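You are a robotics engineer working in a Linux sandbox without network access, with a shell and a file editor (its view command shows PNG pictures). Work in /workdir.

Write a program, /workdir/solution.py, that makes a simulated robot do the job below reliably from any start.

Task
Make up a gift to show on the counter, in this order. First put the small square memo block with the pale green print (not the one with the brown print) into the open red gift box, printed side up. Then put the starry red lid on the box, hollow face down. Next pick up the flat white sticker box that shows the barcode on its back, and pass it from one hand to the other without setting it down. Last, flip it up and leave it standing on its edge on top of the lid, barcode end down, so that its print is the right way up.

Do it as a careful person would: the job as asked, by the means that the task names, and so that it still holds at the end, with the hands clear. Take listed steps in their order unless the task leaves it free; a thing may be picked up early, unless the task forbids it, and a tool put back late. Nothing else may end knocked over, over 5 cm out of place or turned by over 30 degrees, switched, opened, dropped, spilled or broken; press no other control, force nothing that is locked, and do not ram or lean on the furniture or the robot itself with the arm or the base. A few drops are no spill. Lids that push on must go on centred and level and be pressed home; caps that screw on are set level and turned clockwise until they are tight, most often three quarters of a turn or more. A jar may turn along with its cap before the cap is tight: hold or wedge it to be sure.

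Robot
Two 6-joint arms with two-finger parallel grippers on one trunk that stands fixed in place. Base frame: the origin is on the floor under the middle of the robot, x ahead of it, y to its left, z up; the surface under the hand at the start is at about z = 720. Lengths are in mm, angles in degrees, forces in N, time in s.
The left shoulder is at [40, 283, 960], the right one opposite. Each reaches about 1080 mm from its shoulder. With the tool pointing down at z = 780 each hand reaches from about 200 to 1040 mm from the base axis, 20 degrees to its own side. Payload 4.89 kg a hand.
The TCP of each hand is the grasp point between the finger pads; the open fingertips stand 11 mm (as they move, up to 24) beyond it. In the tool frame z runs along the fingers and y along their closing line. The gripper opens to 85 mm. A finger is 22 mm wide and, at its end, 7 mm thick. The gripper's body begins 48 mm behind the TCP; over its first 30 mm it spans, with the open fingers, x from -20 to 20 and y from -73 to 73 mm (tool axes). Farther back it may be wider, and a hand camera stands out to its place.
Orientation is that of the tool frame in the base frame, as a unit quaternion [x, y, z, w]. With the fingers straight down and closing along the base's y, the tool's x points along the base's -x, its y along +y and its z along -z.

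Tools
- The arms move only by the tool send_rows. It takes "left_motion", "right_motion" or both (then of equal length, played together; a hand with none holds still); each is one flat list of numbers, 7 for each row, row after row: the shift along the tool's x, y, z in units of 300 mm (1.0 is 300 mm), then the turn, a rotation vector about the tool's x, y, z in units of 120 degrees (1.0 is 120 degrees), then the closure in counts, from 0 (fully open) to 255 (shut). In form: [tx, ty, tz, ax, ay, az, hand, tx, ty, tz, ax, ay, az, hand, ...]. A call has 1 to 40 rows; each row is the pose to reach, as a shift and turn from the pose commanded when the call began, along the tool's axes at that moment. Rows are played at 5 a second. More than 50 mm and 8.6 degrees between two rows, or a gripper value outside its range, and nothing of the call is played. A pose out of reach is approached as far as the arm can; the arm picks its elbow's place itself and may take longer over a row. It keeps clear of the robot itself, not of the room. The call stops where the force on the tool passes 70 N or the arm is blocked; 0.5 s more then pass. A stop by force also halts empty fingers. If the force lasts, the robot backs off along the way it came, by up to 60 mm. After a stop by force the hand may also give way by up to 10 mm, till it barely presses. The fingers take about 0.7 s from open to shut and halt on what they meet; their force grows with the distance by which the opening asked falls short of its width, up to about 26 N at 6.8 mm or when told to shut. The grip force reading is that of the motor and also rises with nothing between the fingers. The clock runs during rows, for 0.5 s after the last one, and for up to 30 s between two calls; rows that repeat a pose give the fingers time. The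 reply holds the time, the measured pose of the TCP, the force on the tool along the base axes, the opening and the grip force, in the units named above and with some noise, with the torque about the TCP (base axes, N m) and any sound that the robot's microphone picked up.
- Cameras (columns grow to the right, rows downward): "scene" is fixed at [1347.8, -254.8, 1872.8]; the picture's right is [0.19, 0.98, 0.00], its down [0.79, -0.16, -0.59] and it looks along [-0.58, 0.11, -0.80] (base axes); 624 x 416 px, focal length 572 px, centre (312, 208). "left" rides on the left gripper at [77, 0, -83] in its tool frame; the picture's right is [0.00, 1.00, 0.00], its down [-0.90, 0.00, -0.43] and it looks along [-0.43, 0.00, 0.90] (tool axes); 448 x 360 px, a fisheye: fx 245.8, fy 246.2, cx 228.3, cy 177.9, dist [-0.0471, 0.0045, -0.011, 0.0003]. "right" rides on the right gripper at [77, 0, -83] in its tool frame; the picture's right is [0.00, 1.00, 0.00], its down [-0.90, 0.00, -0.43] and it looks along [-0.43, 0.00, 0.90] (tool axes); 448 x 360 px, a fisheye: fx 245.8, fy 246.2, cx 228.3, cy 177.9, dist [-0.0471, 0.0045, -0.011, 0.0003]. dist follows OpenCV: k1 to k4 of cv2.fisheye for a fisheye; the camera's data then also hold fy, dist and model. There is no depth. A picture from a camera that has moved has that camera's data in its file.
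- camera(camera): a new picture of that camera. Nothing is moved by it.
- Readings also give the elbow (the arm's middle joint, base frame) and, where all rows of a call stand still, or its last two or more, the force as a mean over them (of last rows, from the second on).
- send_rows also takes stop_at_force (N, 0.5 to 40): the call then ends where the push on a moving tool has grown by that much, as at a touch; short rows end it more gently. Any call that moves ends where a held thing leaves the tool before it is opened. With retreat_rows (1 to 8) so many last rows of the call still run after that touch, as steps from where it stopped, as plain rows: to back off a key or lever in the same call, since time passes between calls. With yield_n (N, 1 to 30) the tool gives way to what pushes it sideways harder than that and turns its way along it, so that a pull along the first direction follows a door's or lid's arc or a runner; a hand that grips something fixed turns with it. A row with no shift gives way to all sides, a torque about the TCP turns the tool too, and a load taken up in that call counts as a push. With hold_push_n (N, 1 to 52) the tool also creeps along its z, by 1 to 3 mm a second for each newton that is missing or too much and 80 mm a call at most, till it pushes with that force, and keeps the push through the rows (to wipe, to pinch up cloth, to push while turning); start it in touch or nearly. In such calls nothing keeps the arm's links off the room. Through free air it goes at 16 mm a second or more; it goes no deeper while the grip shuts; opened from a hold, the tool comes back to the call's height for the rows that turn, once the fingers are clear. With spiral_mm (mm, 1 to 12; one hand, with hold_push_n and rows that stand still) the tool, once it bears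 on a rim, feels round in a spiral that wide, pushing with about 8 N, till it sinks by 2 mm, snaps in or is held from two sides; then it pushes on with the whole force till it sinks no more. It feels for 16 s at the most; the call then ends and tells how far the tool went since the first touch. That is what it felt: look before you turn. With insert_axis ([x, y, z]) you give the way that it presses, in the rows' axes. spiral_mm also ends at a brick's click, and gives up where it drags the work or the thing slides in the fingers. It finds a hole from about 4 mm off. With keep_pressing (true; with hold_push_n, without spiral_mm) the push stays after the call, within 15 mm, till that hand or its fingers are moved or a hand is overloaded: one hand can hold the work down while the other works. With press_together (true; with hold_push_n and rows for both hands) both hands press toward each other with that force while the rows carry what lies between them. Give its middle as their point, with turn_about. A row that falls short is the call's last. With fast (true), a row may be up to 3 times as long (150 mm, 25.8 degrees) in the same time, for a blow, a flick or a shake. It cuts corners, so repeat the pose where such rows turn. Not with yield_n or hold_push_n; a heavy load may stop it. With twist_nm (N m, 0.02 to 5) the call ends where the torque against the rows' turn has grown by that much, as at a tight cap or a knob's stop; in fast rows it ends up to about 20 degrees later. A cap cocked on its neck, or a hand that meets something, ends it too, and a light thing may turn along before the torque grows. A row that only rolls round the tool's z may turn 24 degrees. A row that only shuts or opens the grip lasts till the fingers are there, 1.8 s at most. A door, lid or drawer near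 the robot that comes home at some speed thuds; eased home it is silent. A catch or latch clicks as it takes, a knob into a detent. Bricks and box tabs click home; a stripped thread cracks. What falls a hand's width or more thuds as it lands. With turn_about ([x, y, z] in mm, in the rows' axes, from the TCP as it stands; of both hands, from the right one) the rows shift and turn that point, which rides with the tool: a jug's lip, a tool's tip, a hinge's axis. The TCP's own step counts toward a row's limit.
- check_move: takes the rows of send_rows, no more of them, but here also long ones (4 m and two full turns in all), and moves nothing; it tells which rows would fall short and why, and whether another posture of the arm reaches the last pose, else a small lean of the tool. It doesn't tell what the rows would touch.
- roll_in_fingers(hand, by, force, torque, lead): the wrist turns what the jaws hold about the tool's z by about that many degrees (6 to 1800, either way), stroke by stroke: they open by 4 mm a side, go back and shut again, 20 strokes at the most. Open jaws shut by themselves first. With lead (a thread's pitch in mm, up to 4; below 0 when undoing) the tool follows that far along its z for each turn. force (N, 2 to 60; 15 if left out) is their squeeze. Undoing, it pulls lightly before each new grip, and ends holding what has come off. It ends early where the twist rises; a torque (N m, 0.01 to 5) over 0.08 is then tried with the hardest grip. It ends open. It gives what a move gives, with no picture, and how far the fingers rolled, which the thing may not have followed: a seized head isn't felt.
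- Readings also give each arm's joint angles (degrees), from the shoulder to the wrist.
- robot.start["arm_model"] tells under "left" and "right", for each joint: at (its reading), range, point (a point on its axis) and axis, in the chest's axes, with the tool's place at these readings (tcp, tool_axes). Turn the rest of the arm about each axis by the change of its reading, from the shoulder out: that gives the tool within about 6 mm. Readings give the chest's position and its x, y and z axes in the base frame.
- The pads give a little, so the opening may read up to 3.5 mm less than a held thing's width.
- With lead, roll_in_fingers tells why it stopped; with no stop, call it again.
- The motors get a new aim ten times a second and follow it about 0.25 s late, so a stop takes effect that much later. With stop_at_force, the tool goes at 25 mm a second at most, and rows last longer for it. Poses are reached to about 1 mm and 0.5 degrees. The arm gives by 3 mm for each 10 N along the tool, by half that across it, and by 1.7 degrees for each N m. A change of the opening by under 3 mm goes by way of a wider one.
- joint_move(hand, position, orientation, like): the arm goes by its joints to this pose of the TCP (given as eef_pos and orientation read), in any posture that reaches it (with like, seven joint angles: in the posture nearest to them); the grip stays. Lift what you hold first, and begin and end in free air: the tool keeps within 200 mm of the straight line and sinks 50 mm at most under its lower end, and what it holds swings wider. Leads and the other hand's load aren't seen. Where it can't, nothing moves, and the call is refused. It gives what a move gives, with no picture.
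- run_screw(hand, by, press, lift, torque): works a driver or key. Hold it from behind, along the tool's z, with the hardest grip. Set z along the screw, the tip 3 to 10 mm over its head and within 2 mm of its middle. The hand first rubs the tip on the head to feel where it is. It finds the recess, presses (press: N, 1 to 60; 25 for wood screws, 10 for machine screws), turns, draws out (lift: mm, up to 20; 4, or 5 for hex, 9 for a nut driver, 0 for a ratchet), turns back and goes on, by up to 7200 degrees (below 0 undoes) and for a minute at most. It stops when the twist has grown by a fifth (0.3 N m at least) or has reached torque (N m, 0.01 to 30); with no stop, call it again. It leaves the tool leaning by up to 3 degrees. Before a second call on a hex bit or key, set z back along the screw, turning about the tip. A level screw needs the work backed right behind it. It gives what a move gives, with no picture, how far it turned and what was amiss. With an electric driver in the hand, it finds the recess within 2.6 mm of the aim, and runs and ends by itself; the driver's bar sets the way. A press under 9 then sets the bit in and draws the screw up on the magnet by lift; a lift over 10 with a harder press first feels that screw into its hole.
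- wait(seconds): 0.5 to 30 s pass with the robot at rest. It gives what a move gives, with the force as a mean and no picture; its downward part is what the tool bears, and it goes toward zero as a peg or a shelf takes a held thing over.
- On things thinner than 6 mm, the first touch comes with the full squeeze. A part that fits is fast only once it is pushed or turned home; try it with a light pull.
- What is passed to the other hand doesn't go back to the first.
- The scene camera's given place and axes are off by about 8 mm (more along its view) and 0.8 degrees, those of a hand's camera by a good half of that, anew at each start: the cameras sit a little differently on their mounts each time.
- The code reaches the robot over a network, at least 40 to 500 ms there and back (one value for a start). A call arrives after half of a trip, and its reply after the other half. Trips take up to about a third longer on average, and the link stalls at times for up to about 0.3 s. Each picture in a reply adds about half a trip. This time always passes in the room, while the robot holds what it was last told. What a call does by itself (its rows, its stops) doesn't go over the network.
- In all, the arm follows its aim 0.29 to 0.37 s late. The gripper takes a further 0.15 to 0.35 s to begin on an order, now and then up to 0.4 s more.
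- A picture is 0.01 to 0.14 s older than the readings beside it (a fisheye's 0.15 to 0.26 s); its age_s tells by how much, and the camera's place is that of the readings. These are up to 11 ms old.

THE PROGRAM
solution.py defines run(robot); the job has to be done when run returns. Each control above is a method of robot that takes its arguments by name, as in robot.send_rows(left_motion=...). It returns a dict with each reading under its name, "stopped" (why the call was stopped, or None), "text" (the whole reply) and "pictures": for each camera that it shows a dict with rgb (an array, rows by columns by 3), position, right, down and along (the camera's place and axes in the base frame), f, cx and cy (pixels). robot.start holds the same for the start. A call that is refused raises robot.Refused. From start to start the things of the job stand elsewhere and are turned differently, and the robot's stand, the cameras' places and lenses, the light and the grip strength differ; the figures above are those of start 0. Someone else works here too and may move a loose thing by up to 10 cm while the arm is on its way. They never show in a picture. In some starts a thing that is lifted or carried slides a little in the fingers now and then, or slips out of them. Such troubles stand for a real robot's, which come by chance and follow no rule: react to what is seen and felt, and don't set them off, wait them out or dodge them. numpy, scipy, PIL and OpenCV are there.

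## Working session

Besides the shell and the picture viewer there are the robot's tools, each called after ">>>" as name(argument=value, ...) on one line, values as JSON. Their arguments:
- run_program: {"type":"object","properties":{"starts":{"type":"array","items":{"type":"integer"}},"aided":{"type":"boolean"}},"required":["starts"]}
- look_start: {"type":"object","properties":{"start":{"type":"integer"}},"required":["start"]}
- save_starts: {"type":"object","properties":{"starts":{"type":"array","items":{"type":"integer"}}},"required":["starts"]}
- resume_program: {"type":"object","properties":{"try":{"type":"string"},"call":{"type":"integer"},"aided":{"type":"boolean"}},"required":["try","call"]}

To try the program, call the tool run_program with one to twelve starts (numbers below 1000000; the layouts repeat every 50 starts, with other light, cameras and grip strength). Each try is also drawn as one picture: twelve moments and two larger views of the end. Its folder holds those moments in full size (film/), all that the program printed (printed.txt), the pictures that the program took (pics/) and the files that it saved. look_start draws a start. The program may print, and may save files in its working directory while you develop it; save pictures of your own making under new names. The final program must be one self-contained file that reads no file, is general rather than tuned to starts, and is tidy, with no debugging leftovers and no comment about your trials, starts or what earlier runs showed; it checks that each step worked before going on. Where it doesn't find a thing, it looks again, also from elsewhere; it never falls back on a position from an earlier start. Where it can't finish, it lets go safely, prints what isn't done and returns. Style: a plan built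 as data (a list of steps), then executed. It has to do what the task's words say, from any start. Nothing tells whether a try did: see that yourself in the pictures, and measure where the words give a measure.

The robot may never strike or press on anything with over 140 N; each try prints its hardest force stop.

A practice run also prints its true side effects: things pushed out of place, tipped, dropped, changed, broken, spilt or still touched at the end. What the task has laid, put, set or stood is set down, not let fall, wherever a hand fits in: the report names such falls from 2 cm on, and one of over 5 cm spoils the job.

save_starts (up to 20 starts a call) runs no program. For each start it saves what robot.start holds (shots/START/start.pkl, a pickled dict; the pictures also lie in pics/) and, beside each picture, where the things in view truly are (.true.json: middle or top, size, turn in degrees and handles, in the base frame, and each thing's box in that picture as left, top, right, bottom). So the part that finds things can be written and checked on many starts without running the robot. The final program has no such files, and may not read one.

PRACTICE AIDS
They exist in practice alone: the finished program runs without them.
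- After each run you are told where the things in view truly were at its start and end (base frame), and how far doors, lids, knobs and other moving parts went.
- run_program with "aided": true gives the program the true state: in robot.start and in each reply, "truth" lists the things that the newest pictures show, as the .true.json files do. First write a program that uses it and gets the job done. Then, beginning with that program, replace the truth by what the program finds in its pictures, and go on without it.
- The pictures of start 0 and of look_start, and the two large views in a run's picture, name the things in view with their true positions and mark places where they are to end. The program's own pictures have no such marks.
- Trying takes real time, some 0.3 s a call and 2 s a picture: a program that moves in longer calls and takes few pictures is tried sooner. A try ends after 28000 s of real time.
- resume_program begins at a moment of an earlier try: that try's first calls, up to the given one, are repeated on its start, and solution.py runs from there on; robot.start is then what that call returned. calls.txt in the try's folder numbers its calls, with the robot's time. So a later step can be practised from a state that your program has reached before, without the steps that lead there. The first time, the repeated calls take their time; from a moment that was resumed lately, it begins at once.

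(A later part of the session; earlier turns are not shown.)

```bash
cd /workdir; kill -- -$(cat /tmp/bash_jobs.1000/9c0c25c6c928/pid); cat src/p6_moves.py src/p5_work.py
```

```text
# ------------------------------------------------------------------------------- holds

FINGER_WIDTH, FINGER_THICKNESS = 22.0, 7.0
PALM = np.array([(x, 0, -48.0) for x in (-20, 0, 20)])
RISE = 75.0
LID_GAP = 8.0
MEMO_SPAN, MEMO_RELEASE = 74.0, 79.0
PINCH_OPENING, PINCH_APPROACH = 44.0, 65.0
WALL_OPENING = 28.0
OVER_EDGE = 21.0


@dataclass
class Holds:
    """Ways to hold a thing: for each hand in it, tool poses in the thing's frame and openings.

    `faults` is what speaks against each way, wherever the thing is.
    """

    name: str
    grips: dict
    openings: dict
    faults: np.ndarray

    @classmethod
    def of(cls, name, ways, faults=0.0):
        """From a list of {hand: (grip, opening)}."""
        grips, openings = ({hand: np.array([way[hand][i] for way in ways]) for hand in ways[0]} for i in (0, 1))
        return cls(name, grips, openings, np.zeros(len(ways)) + faults)

    def __getitem__(self, which):
        grips, openings = ({hand: part[hand][which] for hand in part} for part in (self.grips, self.openings))
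        return Holds(self.name, grips, openings, self.faults[which])

    def way(self, index):
        return {hand: (self.grips[hand][index], self.openings[hand][index]) for hand in self.grips}

    def strain(self, scene, poses):
        """The strain of each hold (rows) with the thing at each of the poses (columns)."""
        tools = {hand: poses @ grips[:, None] for hand, grips in self.grips.items()}
        strain = sum(scene.strain(hand, T, self.openings[hand][:, None], [self.name]) for hand, T in tools.items())
        if len(tools) == 2:
            rows, columns = np.nonzero(strain < NEVER)
            both = [body_balls(hand, joints(hand, T[rows, columns]), self.openings[hand][rows])
                    for hand, T in tools.items()]
            strain[rows, columns] += strain_of(room_between(*both))
        return strain + self.faults[:, None]

    def lifting_strain(self, scene, poses):
        return np.maximum(self.strain(scene, poses), self.strain(scene, shifted(poses, RISE * Z)))

    def twist(self, starts, ends):
        """For each hold, start and end: NEVER if two hands could not keep their hold on the way."""
        twist = np.zeros((len(self.faults), len(starts), len(ends)))
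        for hand, grips in self.grips.items() if len(self.grips) == 2 else ():
            first, last = (joints(hand, poses @ grips[:, None]) for poses in (starts, ends))
            twist += NEVER * (np.abs(first[:, :, None] - last[:, None]).max(axis=-1) > 150)
        return twist

    def backed(self, hand, distance):
        return replace(self, grips={**self.grips, hand: backed(self.grips[hand], distance)})


def tip_corners(axes, opening):
    """The fingertips' outer corners, from the TCP."""
    return np.array([(x * FINGER_WIDTH / 2, y * (opening / 2 + FINGER_THICKNESS), fingertip(opening))
                     for x, y in product((-1, 1), repeat=2)]) @ axes.T


def memo_holds(hand):
    """Grips on two sides of the memo block, the tool leaning about the line of closing."""
    ways, faults = [], []
    for side, lean in product(range(0, 360, 90), range(-180, 180, 12)):
        axes = turn(Z, side) @ turn(Y, lean) @ DOWN
        inward = np.sign(axes[2, 2])
        depth = SIZE[MEMO][2] / 2 - 4 - (inward * tip_corners(axes, SIZE[MEMO][0])[:, 2]).max()
        ways.append({hand: (pose(-8 * axes[:, 2] * [1, 1, 0] + inward * depth * Z, axes), MEMO_SPAN)})
        faults.append((wrapped(lean, 180) / 100) ** 2)
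    return Holds.of(MEMO, ways, faults)


def top_holds(name, T, hand):
    """Both fingertips set on the middle of the upper face of a thing at T."""
    opening, ways = min(60.0, SIZE[name][1] - 30), []
    face = pose(axes=UPRIGHT if T[2, 2] > 0 else OVERTURNED)
    for side, lean in product(range(0, 360, 15), (0, -15, 15, -30, 30)):
        axes = turn(Z, side) @ turn(Y, lean) @ DOWN
        tips = tip_corners(axes, opening)
        touch = tips[tips[:, 2] < tips[:, 2].min() + 0.5].mean(axis=0)
        ways.append({hand: (face @ pose(Z * SIZE[name][2] / 2 - touch, axes), opening)})
    return Holds.of(name, ways)


def wall_holds(hand):
    """Pinches on the open box's walls, from above."""
    ways = []
    for side, flip, lean in product(range(0, 360, 90), (90, -90), (0, -20, 20)):
        out = turn(Z, side) @ X
        position = out * (np.abs(out) @ SIZE[BOX] - WALL) / 2 + Z * (SIZE[BOX][2] / 2 + 4)
        ways.append({hand: (pose(position, turn(Z, side + flip) @ turn(Y, lean) @ DOWN), WALL_OPENING)})
    return Holds.of(BOX, ways)


def lid_grip(side, lean, tilt, roll, opening):
    """Fingertips just off the middle of a wall, the tool leaning outward and tilting along it."""
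    axes = turn(X, tilt) @ turn(Y, lean) @ turn(Z, roll) @ DOWN
    tips = tip_corners(axes, opening)
    touch = tips[tips[:, 0] < tips[:, 0].min() + 0.5].mean(axis=0)
    wall = np.abs(turn(Z, side) @ X) @ SIZE[LID] / 2
    height = max(3 - SIZE[LID][2] / 2 - tips[:, 2].min(), -touch[2])
    return pose(axes=turn(Z, side)) @ pose([wall + LID_GAP - touch[0], -touch[1], height], axes), opening


def lid_holds():
    """One hand bears on a wall with open fingers, the other opposite it with open or shut ones."""
    broad = [(lean, 0, 0, JAW) for lean in (26, 18, 34)]
    narrow = [(14, tilt, roll, 0.0) for tilt in (-15, 15, -30, 30, -45, 45) for roll in (-90, 90)]
    ways, faults = [], []
    for left, right in (*product(broad, broad), *product(broad, narrow), *product(narrow, broad)):
        for side in range(0, 360, 90):
            ways.append({"left": lid_grip(side, *left), "right": lid_grip(side + 180, *right)})
            faults.append(0.4 * (left in narrow or right in narrow) + 0.02 * (left != right))
    return Holds.of(LID, ways, faults)


def sticker_holds(hand):
    """Pinches round the sticker box's rim, the tool lying in its plane."""
    ways, slants = [], (0, 15, 30, 38, 45, 52, 59)
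    for side, along, slant, flip in product(range(0, 360, 90), range(-42, 43, 21), np.union1d(slants, np.negative(slants)), (-1, 1)):
        out = turn(Z, side) @ X
        z = turn(Z, slant) @ -out
        position = out * (np.abs(out) @ SIZE[STICKER] / 2 - (15 if side % 180 == 0 else 9)) + along * np.cross(Z, out)
        grip = tool_pose(position, flip * np.cross(Z, z), z)
        if distance_to_block(carried(grip, PALM), pose(), SIZE[STICKER]).min() > 4:
            ways.append({hand: (grip, PINCH_OPENING)})
    return Holds.of(STICKER, ways)


# ------------------------------------------------------------------------------ places


def free_spots(scene, name, rests=(UPRIGHT,)):
    """Poses spread over the open counter where the thing could be set down."""
    count = 120 + 40 * len(rests)
    shares = np.outer(np.arange(1, 6 * count), [0.8191725, 0.6710436, 0.5497005]) % 1
    rests = np.resize(rests, (len(shares), 3, 3))
    positions = shares * [260, 700, 0] + [SIZE[name][0] * 0.6 + 15, -420, 0] + np.outer(
        np.abs(rests[:, 2]) @ SIZE[name] / 2, Z)
    spots = scene.edge @ pose(positions, turn(Z, 360 * shares[:, 2]) @ rests)
    padded = moved_balls(shifted(spots, 25 * Z), thing_balls(name) + [0, 0, 0, 8])
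    return spots[scene.crowding(padded, [name]) < 0.3][:count]


def spots_at_edge(scene):
    """Poses of the sticker box in which it stands out over the counter's edge."""
    return np.array([scene.edge @ pose([OVER_EDGE, aside, SIZE[STICKER][2] / 2], turn(Z, yaw) @ rest)
                     for aside, yaw, rest in product(range(-400, 401, 50), range(0, 360, 30), RESTS[:2])])


def places_in_box(scene):
    """Poses of the memo block on the box's floor."""
    floor = WALL + SIZE[MEMO][2] / 2 - SIZE[BOX][2] / 2
    return np.array([scene.things[BOX] @ pose([0, aside, floor], turn(Z, side + skew))
                     for aside, skew, side in product((0, -7, 7), (0, -10, 10), range(0, 360, 90))])


LID_ON_BOX = pose([0, 0, (SIZE[BOX][2] - SIZE[LID][2]) / 2 + WALL])


def seats_on(box):
    return box @ LID_ON_BOX @ pose(axes=turn(Z, np.array([0, 180])))


def stands_on_lid(scene):
    """Poses of the sticker box on its barcode end on the lid, and how far across the lid each is."""
    yaws = np.arange(0, 360, 15)
    poses = scene.things[GIFT] @ pose([0, 0, (SIZE[GIFT][2] + SIZE[STICKER][0]) / 2], turn(Z, yaws) @ turn(Y, 90))
    return poses, 1.5 * np.cos(np.radians(yaws)) ** 8


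def well_inside(scene, name, poses):
    return carried(inverse(scene.edge), place(poses))[:, 0] > SIZE[name][0] / 2


def ring(radii):
    return np.array([turn(Z, angle) @ X * radius for radius, angle in product(radii, range(0, 360, 30))])


def slid(scene, name, offsets):
    """The thing's poses after sliding by these offsets, and how tight the way there is."""
    T = scene.things[name]
    sweep = shifted(T, np.multiply.outer(np.linspace(0.1, 1, 10), offsets))
    return sweep[-1], np.maximum(scene.snugness(name, sweep).max(axis=0) - scene.snugness(name, T), 0)


# -------------------------------------------------------------- choosing the next move

AGAIN = 3.0
TOO_TIGHT = 40.0
# Fingertips that lean have too little grip to draw the sticker box along.
LEAN_FAULT = {STICKER: 150}


@dataclass
class Move:
    """Take a thing with one of the holds and bring it to the target."""

    strain: float
    kind: str
    holds: Holds
    index: int
    target: np.ndarray


def best_moves(table, kind, holds, targets, count=1):
    cells = zip(*np.unravel_index(np.argsort(table, axis=None, kind="stable")[:count], table.shape))
    return [Move(table[row, column], kind, holds, row, targets[column]) for row, column in cells]


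def slides(scene, name, targets, faults):
    """For each hand, the best way to draw the thing over the counter to one of the targets."""
    start, moves = scene.things[name], []
    order = np.argsort(faults)[:8]
    targets, faults = targets[order], faults[order]
    for hand in HANDS:
        holds = top_holds(name, start, hand)
        tools = start @ holds.grips[hand]
        askew = 2 * (tools[:, :3, 1] @ unit(place(targets) - place(start)).T) ** 2
        leaning = LEAN_FAULT.get(name, 2) * (1 - np.abs(holds.grips[hand][:, 2:3, 2]))
        table = holds.lifting_strain(scene, start[None]) + holds.lifting_strain(scene, targets) + askew + leaning + faults
        moves += best_moves(table, "slide", holds, targets)
    return moves


def slides_off(scene, name):
    """Ways to draw a thing that lies on another, or sideways one that leans, onto the open counter."""
    T, offsets = scene.things[name], ring((80, 120, 160))
    if abs(T[2, 2]) < 0.25:
        return []
    flat = shifted(on_counter(name, T), offsets)
    uphill = -np.sign(T[2, 2]) * unit(offsets) @ T[:3, 2]
    faults = scene.snugness(name, flat) / 10 + NEVER * ~well_inside(scene, name, flat) + 200 * uphill * (uphill + 0.15)
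    return slides(scene, name, shifted(T, offsets), faults + np.linalg.norm(offsets, axis=1) / 150 + AGAIN)


def ways_to(scene, holds, goals, faults=0.0):
    """Moves toward the goals: straight there, to a spot to change hold at, or a slide first."""
    name, start = holds.name, scene.things[holds.name]
    firsts = holds.lifting_strain(scene, start[None])
    ends = holds.lifting_strain(scene, goals) + faults
    moves = best_moves(firsts + ends + holds.twist(start[None], goals)[:, 0], "put", holds, goals, 12)
    if moves[0].strain < AGAIN / 2:
        return moves
    takers, finishers = (np.argsort(strains.min(axis=1), kind="stable")[:24] for strains in (firsts, ends))

    def onward(some, poses):
        """The least strain of taking the thing from each of the poses to a goal."""
        lifts = holds[some].lifting_strain(scene, poses)
        return (lifts[:, :, None] + ends[some, None] + holds[some].twist(poses, goals)).min(axis=(0, 2))

    spots = free_spots(scene, name, RESTS if name == MEMO and start[2, 2] < 0.9 else [UPRIGHT])
    rest = np.minimum(onward(finishers, spots), ends.min() + AGAIN * (5 - spots[:, 2, 2]))
    detour = sum(np.linalg.norm(place(spots) - place(T), axis=-1) for T in (start, goals[0])) / 500
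    table = firsts[takers] + holds[takers].lifting_strain(scene, spots) + holds[takers].twist(start[None], spots)[:, 0]
    moves += best_moves(table + rest + detour + AGAIN, "shift", holds[takers], spots, 12)
    if not lies_on_counter(name, start):
        return moves + [replace(move, strain=move.strain + 4 * AGAIN) for move in slides_off(scene, name)]

    offsets = ring((40, 80, 130))
    targets, tight = slid(scene, name, offsets)
    rest = np.minimum(onward(finishers, targets),
                      holds.lifting_strain(scene, targets).min(axis=0) + ends.min() + AGAIN + 1)
    faults = rest + tight + NEVER * ~well_inside(scene, name, targets) + np.linalg.norm(offsets, axis=1) / 300
    return moves + slides(scene, name, targets, faults + AGAIN + 2 * AGAIN * (start[2, 2] < 0))


def box_nudges(scene, holds):
    """For each hand, the best small shift of the box to where the lid's holds have more room."""
    box, moves = scene.things[BOX], []
    targets = np.array([shifted(box @ pose(axes=turn(Z, twist)), turn(Z, angle) @ X * 38)
                        for angle, twist in product(range(0, 360, 45), (-20, 0, 20))])
    lid = scene.things[LID][None]
    takes = holds.lifting_strain(scene, lid)
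    faults = []
    for target in targets:
        after = Scene({**scene.things, BOX: target}, scene.edge, scene.clutter)
        balls = moved_balls(shifted(target, -15 * Z), thing_balls(LID))
        firsts = np.minimum(takes + holds.twist(lid, seats_on(target))[:, 0], takes.min() + AGAIN + 1)
        faults.append((firsts + holds.lifting_strain(after, seats_on(target))).min() + scene.crowding(balls, [BOX]))
    faults = faults + NEVER * ~well_inside(scene, BOX, targets) + AGAIN / 2
    for hand in HANDS:
        walls = wall_holds(hand)
        table = walls.lifting_strain(scene, box[None]) + walls.lifting_strain(scene, targets) + faults
        moves += best_moves(table, "nudge", walls, targets)
    return moves


def easiest(moves, what):
    move = min(moves, key=lambda move: move.strain, default=None)
    if move is None or move.strain > TOO_TIGHT:
        raise Trouble(f"no way to {what}")
    return move


# ---------------------------------------------------------------------------- planning

NEVER = 100.0
SHUN = 3.0
ARM_WOBBLE = 6.0
EDGE_DOUBT = 4.0
OWN_ARM_GAP = np.array([0.0, 0.0, 0.0, 18.0])
TRUNK = [(pose([10, 0, 770]), [320, 1080, 70]), (pose([0, 0, 370]), [160, 160, 740]), (pose([-110, 0, 1100]), [70, 70, 600])]
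# How far a route may first draw the tool back and lift it, and likewise at its end.
STAGES = [(0, 0), (0, 80), (0, 180), (0, 300), (90, 0), (90, 170)]
PARKED = {hand: pose(MIRROR[hand] * [420, 470, 1080], DOWN) for hand in HANDS}
# Where the left hand looks from (x, y, z, turn, lean); the right hand mirrors it.
SURVEY = [
    (560, 230, 1130, 0, 15), (780, 480, 1140, 0, 10), (800, 160, 1100, 0, 10),
    (740, 170, 1100, 80, 0), (720, 330, 1120, -70, 10), (790, 200, 1070, -150, 0),
]


def strain_of(room):
    """Zero where there is room enough (one or more), rising steeply to NEVER where there is none."""
    return (1 / np.clip(room, 1 / 11, 1) - 1) ** 2 + np.clip(1 - 11 * room, 0, 40)


def folding(balls):
    """How near a gripper is to its own arm."""
    return strain_of(room_between(balls[..., GRIPPER, :] + OWN_ARM_GAP, balls[..., LONG_LINKS, :]))


class Scene:
    """Where everything is, and how tight a place or a posture would be.

    `shunned` holds the tool poses at which a hand has met trouble during the present step.
    """

    def __init__(self, things, edge, clutter):
        self.things, self.edge, self.clutter = things, edge, clutter
        self.shunned = {hand: [] for hand in HANDS}

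    def crowding(self, balls, without=(), wary=0.0):
        """How near the balls are to the room; `wary` widens the gap that they should keep."""
        centres, radii = balls[..., :3], balls[..., 3]
        blocks = (nudged(self.edge, [500 - EDGE_DOUBT, 0, -500, 0, 0, 0]), [1000, 3000, 1000]), *TRUNK
        distances = [distance_to_block(centres, *block) for block in blocks]
        distances += [distance_to_thing(centres, name, T) - ARM_WOBBLE * (radii > 30)
                      for name, T in self.things.items() if name not in without]
        room = ((np.min(distances, axis=0) - radii) / (1 + radii / 2 + wary)).min(axis=-1)
        gap = (self.clutter.distance(centres) - radii).min(axis=-1) - wary / 2
        return strain_of(room) + 3 * np.maximum(1 - gap / 24, 0) ** 2

    def misgiving(self, hand, T):
        """How near tool poses are to the arm's limits, and to where it has met trouble."""
        return strain_of(joint_room(joints(hand, T)) / 12) + sum(
            SHUN * np.exp(-np.sum(((T - spot) / [0.4, 0.4, 0.4, 70]) ** 2, axis=(-1, -2))) for spot in self.shunned[hand])

    def strain(self, hand, T, opening, without=(), beside=None, wary=0.0):
        """How near tool poses bring the arm to its limits, itself, the room and the balls `beside` it."""
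        strain = self.misgiving(hand, T)
        able = strain < NEVER
        balls = body_balls(hand, joints(hand, T[able]), np.broadcast_to(opening, able.shape)[able])
        strain[able] += folding(balls) + self.crowding(balls, without, wary)
        if beside is not None:
            strain[able] += strain_of(room_between(balls, beside, wary))
        return strain

    def snugness(self, name, T):
        """The crowding of a thing itself, a little above these poses."""
        return self.crowding(moved_balls(shifted(T, 8 * Z), thing_balls(name)), [name])


def path_by_joints(hand, A, B, shares):
    start, end = joints(hand, A), joints(hand, B)
    return arm_frames(hand, start + np.multiply.outer(shares, end - start))[0]


def routes(hand, start, goal):
    """Routes that keep within the joints' ranges: the effort that each takes, and its poses."""
    def stages(T):
        return [shifted(backed(T, back), up * Z) for back, up in STAGES]

    found, shares = [], np.linspace(0, 1, 80)
    for first, last, via, by_joints in product(stages(start), stages(goal), (0, 1), (0, 1)):
        ways = [first, *[PARKED[hand]] * via, last]
        legs = [path_by_joints(hand, A, B, shares) if by_joints else between(A, B, shares) for A, B in zip(ways, ways[1:])]
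        route = np.concatenate([between(start, first, shares), *legs, between(last, goal, shares)])
        q = joints(hand, route)
        swings = np.abs(np.diff(q, axis=0)).max(axis=1)
        if swings.max() < 10 and joint_room(q).min() > min(joint_room(q[[0, -1]]).min(), 3) - 1:
            found.append((swings.sum() / 400, by_joints, route))
    return found


def search(views, name, beds, others, strict=True):
    """The thing's pose on one of the beds, or None; a find that is right side up goes before others."""
    def taken(T):
        return any(other != name and {name, other} <= {*RED} and apart(T, at)[0] < 50 for other, at in others.items())

    guesses = sorted((guess for bed in beds for guess in rough_places(views, name, bed)), key=lambda pair: -pair[0])
    fits = [fit_thing(views, name, T, freedom(T)) for _, T in guesses[:5 + len(beds) // 2] if not taken(T)]
    fits = sorted((fit for fit in fits if fit.sure or not strict), key=lambda fit: -fit.support)
    finds = [T for T in (as_printed(views, name, fit.pose) for fit in fits) if T is not None]
    return max(finds, key=lambda T: T[2, 2] > 0.9, default=None)


def make_out(views):
    """Finds the things, and calibrates the hands' cameras on them."""
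    for strict, names in ((False, (LID, BOX, STICKER)), (True, (LID, BOX, STICKER, MEMO))):
        things = {}
        for name in names:
            T = search(views, name, [OPEN_COUNTER], things, strict)
            if T is not None:
                things[name] = T
            elif strict:
                raise Trouble(f"the {name} is not found")
        if things:
            calibrate(views, things, HANDS, (3, 2) if strict else (9, 5, 3, 2))
    return things
```

```bash
cd /workdir; cat src/p7_worker.py src/p4_arms.py
```

```text
# -------------------------------------------------------------------------- the worker

HOVER = 110.0
WARY = 28.0
TIGHTEST_ROUTE = 40.0
LAST_STRETCH = 9
DRAG_FOLLOW = 0.95
# A thing's width between the fingers, and the opening asked for; the sticker box dents easily.
GRIP = {MEMO: (70.0, 58.0), STICKER: (18.0, 14.4)}


class Worker:
    """Keeps track of the things and brings the hands to them.

    `loads` gives, for each hand that holds something, its name and its pose in the tool's frame.
    `lost` names the things that have to be sought before the work goes on.
    """

    def __init__(self, robot):
        self.arms = Arms(robot)
        self.scene = None
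        self.loads = {}
        self.lost = set()
        self.surveys = 0
        self.box_nudged = False
        self.lid_home = False
        self.receiver = None

    # What the hands hold.

    def holder(self, name):
        return next((hand for hand, (held, _) in self.loads.items() if held == name), None)

    def load_pose(self, hand):
        return self.arms.tool(hand) @ self.loads[hand][1]

    def tool_for(self, hand, T):
        """The tool's pose that has the hand's load at T."""
        return T @ inverse(self.loads[hand][1])

    def load_balls(self, hand, tools):
        name, seat = self.loads[hand]
        return moved_balls(tools @ seat, thing_balls(name))

    def obstacle(self, hand):
        """The balls of an arm and of what it holds."""
        loads = [self.load_balls(hand, self.arms.tool(hand))] if hand in self.loads else []
        return np.concatenate([self.arms.balls(hand), *loads])

    def take(self, hand, name, T):
        self.loads[hand] = name, inverse(self.arms.tool(hand)) @ T
        self.scene.things.pop(name, None)

    def leave(self, hand):
        name = self.loads[hand][0]
        self.scene.things[name] = self.load_pose(hand)
        del self.loads[hand]

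    def hold_on(self, name):
        """The present hold on a thing."""
        return Holds.of(name, [{hand: (inverse(seat), self.arms.opening(hand))
                                for hand, (held, seat) in self.loads.items() if held == name}])

    def across(self, lid):
        """The lid's axis that runs from the right hand to the left."""
        span = (place(self.arms.tool("left")) - place(self.arms.tool("right"))) @ lid[:3, :3]
        return lid[:3, :3] @ np.round(unit(span * [1, 1, 0]))

    def squeezing(self):
        """Whether the lid is still between the hands."""
        left, right = (self.load_pose(hand) for hand in HANDS)
        push = (self.arms.force("left") - self.arms.force("right")) / 2
        return abs((place(left) - place(right)) @ self.across(left)) < 4 and push @ self.across(left) > 4

    def gripping(self, hand, name):
        if name == LID:
            return self.squeezing()
        width, asked = GRIP[name]
        return asked + 1.2 < self.arms.opening(hand) < width + 3.5

    def check_grip(self, hand):
        name = self.loads[hand][0]
        if not self.gripping(hand, name):
            raise Trouble(f"the {name} is not in the {hand} hand")

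    def grasp(self, hand, name, T):
        self.arms.grip(hand, GRIP[name][1])
        self.arms.stay([hand], 2)
        if not self.gripping(hand, name):
            raise Trouble(f"the {hand} hand missed the {name}")
        self.take(hand, name, T)

    # Moving.

    def tightness(self, hand, route, opening):
        """The strain on each part of the arm and its load (columns) at each pose of a route (rows)."""
        balls = body_balls(hand, joints(hand, route), np.full(len(route), opening))
        own = [self.scene.misgiving(hand, route), folding(balls)]
        if hand in self.loads:
            load = self.load_balls(hand, route)
            own.append(strain_of(room_between(load, balls[:, LONG_LINKS])))
            balls = np.concatenate([balls, load], axis=1)
        parts, beside = balls[:, :, None], self.obstacle(OTHER[hand])
        return np.column_stack([*own, self.scene.crowding(parts, wary=WARY) + strain_of(room_between(parts, beside, WARY))])

    def freest_routes(self, hand, goal, opening):
        """Yields routes to the goal, the best first, each with its tightness and its worst part.

        What is tight at either end anyway is not held against the stretch next to that end.
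        """
        def effort(swing, by_joints, route):
            if hand not in self.loads:
                return swing
            middles = carried(inverse(self.scene.edge), place(route @ self.loads[hand][1]))
            return swing + by_joints + 2 * (middles[:, 0].min() < 5) + middles[:, 2].max() / 100

        waiting = [(effort(*option), option[-1], None) for option in routes(hand, self.arms.tool(hand), goal)]
        while waiting:
            cost, route, rating = waiting.pop(np.argmin([option[0] for option in waiting]))
            if rating:
                yield route, *rating
                continue
            route = np.concatenate([route[:1], paced({hand: route}, 18, 4)[hand]])
            strain = self.tightness(hand, route, opening)
            near = np.arange(len(route))[:, None] <= LAST_STRETCH
            excess = np.maximum(strain - np.maximum(strain[0] * near, strain[-1] * near[::-1]), 0).max(axis=1)
            if excess.max() < TIGHTEST_ROUTE:
                waiting.append((cost + 2 * excess.max() + 3 * excess.mean(), route, (strain.max(axis=1), excess.max())))

    def travel(self, hand, goal, opening=None):
        """Takes the hand to the goal by the freest of several routes, slowly where it is tight."""
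        arms, options = self.arms, self.freest_routes(hand, goal, max(self.arms.opening(hand), opening or 0))
        choice = next((option for option in islice(options, 8) if arms.can_follow(hand, option[0])), None)
        if choice is None:
            self.scene.shunned[hand].append(goal)
            raise Trouble(f"no free way for the {hand} hand")
        route, tightness, worst = choice
        LOG("route", hand, worst, len(route), tightness.max())
        strides = np.clip(42 / (1 + 1.5 * np.sqrt(ndimage.maximum_filter1d(tightness, 5))), 6, 25 if hand in self.loads else 42)
        guard = {"stop_at_force": 8} if worst > TIGHTEST_ROUTE / 5 else {}
        if opening is not None:
            arms.asked[hand] = opening
        # Rows count from where a call begins, so a tight end gets a call of its own.
        apart_end = len(route) > 2 * LAST_STRETCH and tightness[-LAST_STRETCH:].max() > 0.1
        for part in (slice(1 - LAST_STRETCH), slice(-LAST_STRETCH, None)) if apart_end else (slice(None),):
            if arms.follow(hand, route[part], strides[part], **guard):
                raise Trouble(f"the {hand} arm met something on its way")
        distance, angle = apart(arms.tool(hand), goal)
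        if distance > 12 or angle > 3:
            raise Trouble(f"the {hand} hand fell short")
        if hand in self.loads:
            self.check_grip(hand)

    def is_parked(self, hand):
        return max(apart(self.arms.tool(hand), PARKED[hand])) < 15

    def park(self, *hands):
        for hand in hands:
            if not self.is_parked(hand):
                self.travel(hand, PARKED[hand], JAW)

    def feel_way(self, goals):
        """A slow straight move that should meet nothing; at a touch it goes back."""
        starts = {hand: self.arms.tool(hand) for hand in goals}
        if self.arms.move(goals, 5.0, 2.0, stop_at_force=5):
            self.arms.move_off(starts, 15)
            raise Trouble("a hand met something on its way")

    def touch_down(self, hand, goal, early):
        """Goes down until the hand or its load bears, at most `early` above the goal."""
        arms, start = self.arms, self.arms.tool(hand)
        touched = (arms.move({hand: shifted(goal, 7 * Z)}, 5.0, 2.0, stop_at_force=4)
                   or arms.move({hand: shifted(goal, -9 * Z)}, 1.5, 1.0, stop_at_force=3))
        if not touched or place(arms.tool(hand))[2] > place(goal)[2] + early:
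            arms.move({hand: start}, 15)
            raise Trouble(f"the {hand} hand found no footing where it was expected")

    def withdraw(self, hand, distance=70.0):
        """Draws an empty hand out of where it is, along its fingers or upward."""
        arms, start = self.arms, self.arms.tool(hand)
        ways = [unit(a * Z - b * start[:3, 2]) * distance for a, b in ((0, 1), (1, 1), (1, 0))]
        paths = np.array([shifted(start, np.outer(np.linspace(0.1, 1, 10), way)) for way in ways])
        strains = self.scene.strain(hand, paths, arms.opening(hand), beside=self.obstacle(OTHER[hand]))
        arms.move_off({hand: paths[strains.sum(axis=1).argmin(), -1]}, 12)

    # Looking.

    def look(self, cameras):
        return self.arms.look(cameras, [self.load_balls(hand, self.arms.tool(hand)) for hand in self.loads])

    def survey_views(self):
        """The hands' pictures from high up, from other places at each call, and the clearest overview."""
        arms, views, overviews = self.arms, [], []
        offset = turn(Z, 130 * self.surveys) @ [35, 0, 20] * min(self.surveys, 1)
        self.surveys += 1
        arms.asked = dict.fromkeys(HANDS, JAW)
        arms.move({hand: pose([*place(arms.tool(hand))[:2], 1100], arms.tool(hand)[:3, :3]) for hand in HANDS})
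        stations = [{hand: pose(m * np.add(position, offset), turn(Z, m[1] * yaw) @ turn(Y, -lean) @ DOWN)
                     for hand, m in MIRROR.items()} for *position, yaw, lean in SURVEY]
        for goals in [*stations, PARKED]:
            paths = {hand: path_by_joints(hand, arms.tool(hand), goals[hand], FINE) for hand in HANDS}
            arms.play(paced(paths, 42, 7.5))
            *close, overview = self.look(["scene"] if goals is PARKED else CAMERAS)
            views += close
            overviews.append(overview)
        grid = plan_grid(AREA, COUNTER, 20.0)
        return views, max(overviews, key=lambda view: view.read(view.clear, view.project(grid)).mean())

    def go_look(self, hand, T, distance=290.0):
        """Brings the hand's camera to where it faces the broad side of a thing at T."""
        axes = np.array([turn(Z, yaw) @ turn(Y, -lean) @ DOWN
                         for yaw, lean in product(range(0, 360, 20), (-30, -10, 10, 30, 45))])
        sight = axes @ unit(np.array([-0.2, 0, 1]))
        tools = pose(place(T) - distance * sight - axes @ CAMERA, axes)
        beside = self.obstacle(OTHER[hand])
        rays = place(T) - np.linspace(0.2, 1, 12)[:, None] * distance * sight[:, None]
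        hidden = room_between(with_radii(rays, 25.0), self.arms.balls(OTHER[hand])) < 0
        swing = np.abs(joints(hand, tools) - joints(hand, self.arms.tool(hand))).max(axis=-1)
        faults = 4 * (1 - np.abs(sight @ T[:3, 2])) + 3 * hidden + swing / 150
        self.travel(hand, tools[np.argmin(self.scene.strain(hand, tools, JAW, beside=beside, wary=WARY) + faults)], JAW)

    def locate(self, name, views, anywhere=False):
        """Updates the thing's pose from these pictures; tells whether they show it."""
        things = self.scene.things
        others = {other: T for other, T in things.items() if other != name and other not in self.lost}
        if anywhere:
            T = search(views, name, beds_after_fall(name, others), others)
        elif name not in self.lost and (fit := fit_thing(views, name, things[name], freedom(things[name]))).sure:
            T = fit.pose
        else:
            T = search(views, name, [bed_under(name, things[name])], others)
        if T is None:
            return False
        things[name] = T
        self.lost.discard(name)
        return True

    def notice_moves(self, views):
        for name, T in list(self.scene.things.items()):
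            if judge(views, name, T).refuted:
                self.locate(name, views)

    def miss(self, name):
        self.lost.add(name)
        raise Trouble(f"the {name} is not where it was")

    def glance(self, name, hands):
        """Looks at a thing again; tells whether it is still about where it was."""
        before, views = self.scene.things[name], self.look([*hands, "scene"])
        seen = self.locate(name, views[:-1])
        self.notice_moves(views)
        if not seen and not self.locate(name, views):
            self.miss(name)
        distance, angle = apart(before, self.scene.things[name])
        return distance < 8 and angle < 5

    def confirm(self, name, hands):
        """Makes sure from close by that a thing has stayed in its place."""
        if judge(self.look(hands), name, self.scene.things[name]).refuted:
            self.miss(name)

    def find_lost(self):
        """Seeks what is lost, first near where it was, then all over the counter."""
        free = [hand for hand in HANDS if hand not in self.loads]
        for name in list(self.lost):
            views = []
            self.park(*free)
            for hand in free:
                self.go_look(hand, self.scene.things[name], 380)
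                views += self.look([hand])
                self.park(hand)
            views += self.look(["scene"])
            self.notice_moves(views)
            if self.locate(name, views):
                continue
            if not self.loads:
                views += self.survey_views()[0]
            if not self.locate(name, views, anywhere=True):
                raise Trouble(f"the {name} is not found")

    def follow_sticker(self, hand):
        """Measures, with the free hand's camera, how the sticker box has slid between the fingers."""
        pinch = pose(place(inverse(self.loads[hand][1])))
        views = self.arms.look([OTHER[hand], "scene"])
        guesses = self.load_pose(hand) @ pinch @ pose(axes=turn(Z, np.arange(-24, 25, 12))) @ inverse(pinch)
        fit = max((fit_thing(views, STICKER, T, FLAT * 0.4, (12, 6, 3, 2)) for T in guesses),
                  key=lambda fit: fit.support)
        LOG("follow", err(fit.pose, self.load_pose(hand)), fit)
        if not fit.sure and not judge(views[:1], STICKER, fit.pose).sure:
            raise Trouble("the sticker box is not seen in the hand")
        self.take(hand, STICKER, fit.pose)

    # Handling that several steps share.

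    def slide(self, move):
        """Draws a thing over the counter with the fingertips pressed on its top."""
        arms, name, things = self.arms, move.holds.name, self.scene.things
        (hand, (grip, opening)), = move.holds.way(move.index).items()
        self.park(OTHER[hand])
        self.travel(hand, backed(things[name] @ grip, HOVER), opening)
        if not self.glance(name, [hand]):
            return
        arms.move({hand: shifted(things[name] @ grip, 25 * Z)}, 20)
        self.touch_down(hand, things[name] @ grip, 8)
        self.confirm(name, [hand])
        way = (place(move.target) - place(things[name])) * [1, 1, 0]
        arms.move({hand: shifted(arms.tool(hand), way / DRAG_FOLLOW)}, 5, hold_push_n=5)
        things[name] = shifted(things[name], way)
        arms.move_off({hand: shifted(arms.tool(hand), 20 * Z)}, 8)
        arms.move({hand: backed(arms.tool(hand), HOVER - 20)}, 25)
        self.glance(name, [hand])

    def best_place(self, hand, places, faults, opening):
        name, seat = self.loads[hand]
        holds = Holds.of(name, [{hand: (inverse(seat), opening)}])
        table = holds.lifting_strain(self.scene, places) + self.scene.snugness(name, places) + faults
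        return best_moves(table, "put", holds, places)[0]

    def let_go(self, hand, opening):
        self.check_grip(hand)
        self.leave(hand)
        self.arms.grip(hand, opening)
        self.withdraw(hand, 95)

    def put_down(self, hand, target):
        """Carries the load to a place on the counter and leaves it there."""
        self.travel(hand, self.tool_for(hand, shifted(target, 50 * Z)))
        self.touch_down(hand, self.tool_for(hand, target), 20)
        name = self.loads[hand][0]
        self.let_go(hand, JAW if name == MEMO else PINCH_OPENING)
        self.scene.things[name] = target

    def put_aside(self, hand):
        """Sets the load down on the open counter."""
        name = self.loads[hand][0]
        spots, opening = (free_spots(self.scene, name, RESTS), JAW) if name == MEMO else (
            spots_at_edge(self.scene), PINCH_OPENING)
        faults = np.linalg.norm(place(spots) - place(self.load_pose(hand)), axis=-1) / 500 + 1 - spots[:, 2, 2]
        self.put_down(hand, easiest([self.best_place(hand, spots, faults, opening)], f"set the {name} down").target)

    def drop_load(self, hand):
        """Notes that the load has left the hand."""
        name, T = self.loads[hand][0], self.load_pose(hand)
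        del self.loads[hand]
        if self.holder(name) is None:
            self.scene.things[name] = on_counter(name, T)
            self.lost.add(name)

    def recover(self):
        """After trouble: notes what has slipped away, and gets empty hands into the open."""
        arms = self.arms
        for hand in [hand for hand, (name, _) in self.loads.items() if not self.gripping(hand, name)]:
            self.drop_load(hand)
        for hand in HANDS:
            if not self.is_parked(hand):
                self.scene.shunned[hand].append(arms.tool(hand))
            if hand not in self.loads and place(arms.tool(hand))[2] < 1000:
                arms.grip(hand, min(JAW, arms.opening(hand) + 20))
                self.withdraw(hand)


# ------------------------------------------------------------------------------ motion

CAMERAS = (*HANDS, "scene")
MOST_ROWS = 40
FINE = np.linspace(0, 1, 600)


def paced(paths, mm, degrees):
    """Rows along finely sampled paths, at most `mm` and `degrees` apart, easing in and out."""
    strides = []
    for path in paths.values():
        turns = Rotation.from_matrix(np.swapaxes(path[:-1, :3, :3], 1, 2) @ path[1:, :3, :3]).magnitude()
        strides += [np.linalg.norm(np.diff(place(path), axis=0), axis=1) / mm, np.degrees(turns) / degrees]
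    progress = np.concatenate([[0], np.cumsum(np.max(strides, axis=0) + 1e-9)])
    rows = np.arange(1, int(progress[-1]) + 4)
    reached = np.cumsum(np.minimum(np.minimum(rows, rows[::-1]), 3))
    picks = np.searchsorted(progress, progress[-1] * reached / reached[-1]).clip(0, len(progress) - 1)
    return {hand: path[picks] for hand, path in paths.items()}


class Arms:
    """The robot's arms and cameras, driven in the base frame.

    The pictures of a camera in `distrusted` count as showing nothing.
    """

    def __init__(self, robot):
        self.robot, self.reading = robot, robot.start
        self.asked = dict.fromkeys(HANDS, JAW)
        self.mounts = {camera: np.zeros(6) for camera in CAMERAS}
        self.distrusted = set()

    def tool(self, hand):
        axes = Rotation.from_quat(self.reading[f"{hand}_orientation"]).as_matrix()
        return pose(self.reading[f"{hand}_eef_pos"], axes)

    def opening(self, hand):
        return float(np.clip(self.reading[f"{hand}_gripper_width"], 0, JAW))

    def force(self, hand):
        return np.array(self.reading.get(f"{hand}_mean force", self.reading[f"{hand}_contact_force"]))

    def wrench(self, about):
        """The force on both tools together, and its moment (N mm) about a point."""
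        self.reading = self.robot.wait(seconds=0.6)
        moments = [1000 * np.array(self.reading[f"{hand}_moment"])
                   + np.cross(place(self.tool(hand)) - about, self.force(hand)) for hand in HANDS]
        return np.concatenate([sum(self.force(hand) for hand in HANDS), sum(moments)])

    def balls(self, hand):
        return body_balls(hand, joints(hand, self.tool(hand)), self.opening(hand))

    def rows(self, hand, base, path):
        steps = inverse(base) @ path
        turns = Rotation.from_matrix(steps[:, :3, :3]).as_rotvec(degrees=True)
        for before, vector in zip(turns, turns[1:]):
            if before @ vector < -90**2:
                vector -= 360 * unit(vector)
        closure = np.full(len(path), round(3 * (JAW - self.asked[hand])))
        return {f"{hand}_motion": np.column_stack([place(steps) / 300, turns / 120, closure]).ravel().tolist()}

    def can_follow(self, hand, path):
        """Whether the robot itself expects to keep clear of its body all along the path."""
        picks = np.linspace(0, len(path) - 1, min(len(path), MOST_ROWS)).round().astype(int)
        try:
            return "would meet" not in self.robot.check_move(**self.rows(hand, self.tool(hand), path[picks]))["text"]
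        except self.robot.Refused:
            return False

    def play(self, paths, **options):
        """Plays rows of tool poses. Tells whether they ended at the touch that was asked for."""
        bases = {hand: self.tool(hand) for hand in paths}
        for first in range(0, len(next(iter(paths.values()))), MOST_ROWS):
            motions = {}
            for hand, path in paths.items():
                part = path[first:first + MOST_ROWS]
                motions.update(self.rows(hand, bases[hand], part))
                bases[hand] = part[-1]
            self.reading = self.robot.send_rows(**motions, **options)
            reason = self.reading["stopped"]
            if reason and "stop_at_force" in options and "as was asked" in reason:
                return True
            if reason:
                raise (Slip if "left the tool" in reason else Trouble)(reason)
        return False

    def move(self, goals, mm=40.0, degrees=7.5, **options):
        """Moves in straight lines, `mm` a row at most."""
        paths = {hand: between(self.tool(hand), goal, FINE) for hand, goal in goals.items()}
        return self.play(paced(paths, mm, degrees), **options)

    def follow(self, hand, route, strides, **options):
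        """Moves along the poses of a route, at each of them by its stride a row."""
        shares = np.linspace(0, 1, 20)
        path = np.concatenate([between(A, B, shares) for A, B in zip(route, route[1:])])
        mm = np.repeat(strides[1:], len(shares))[1:]
        return self.play(paced({hand: path}, mm, np.minimum(mm / 4, 7.5)), **options)

    def move_off(self, goals, mm):
        """Moves empty hands off something that they touch."""
        try:
            self.move(goals, mm)
        except Slip:
            self.move(goals, mm)

    def stay(self, hands, rows, **options):
        self.play({hand: np.repeat(self.tool(hand)[None], rows, axis=0) for hand in hands}, **options)

    def grip(self, hand, opening):
        self.asked[hand] = opening
        self.stay([hand], 1)

    def look(self, cameras, cover=()):
        """New pictures; `cover` is what else but the arms may be in the way."""
        self.reading = self.robot.wait(seconds=0.5)
        cover = np.concatenate([self.balls(hand) for hand in HANDS] + list(cover))
        views = [View(camera, self.robot.camera(camera=camera)["pictures"][camera], self.mounts, cover)
                 for camera in cameras]
        for view in views:
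            view.clear *= view.camera not in self.distrusted
        return views
```

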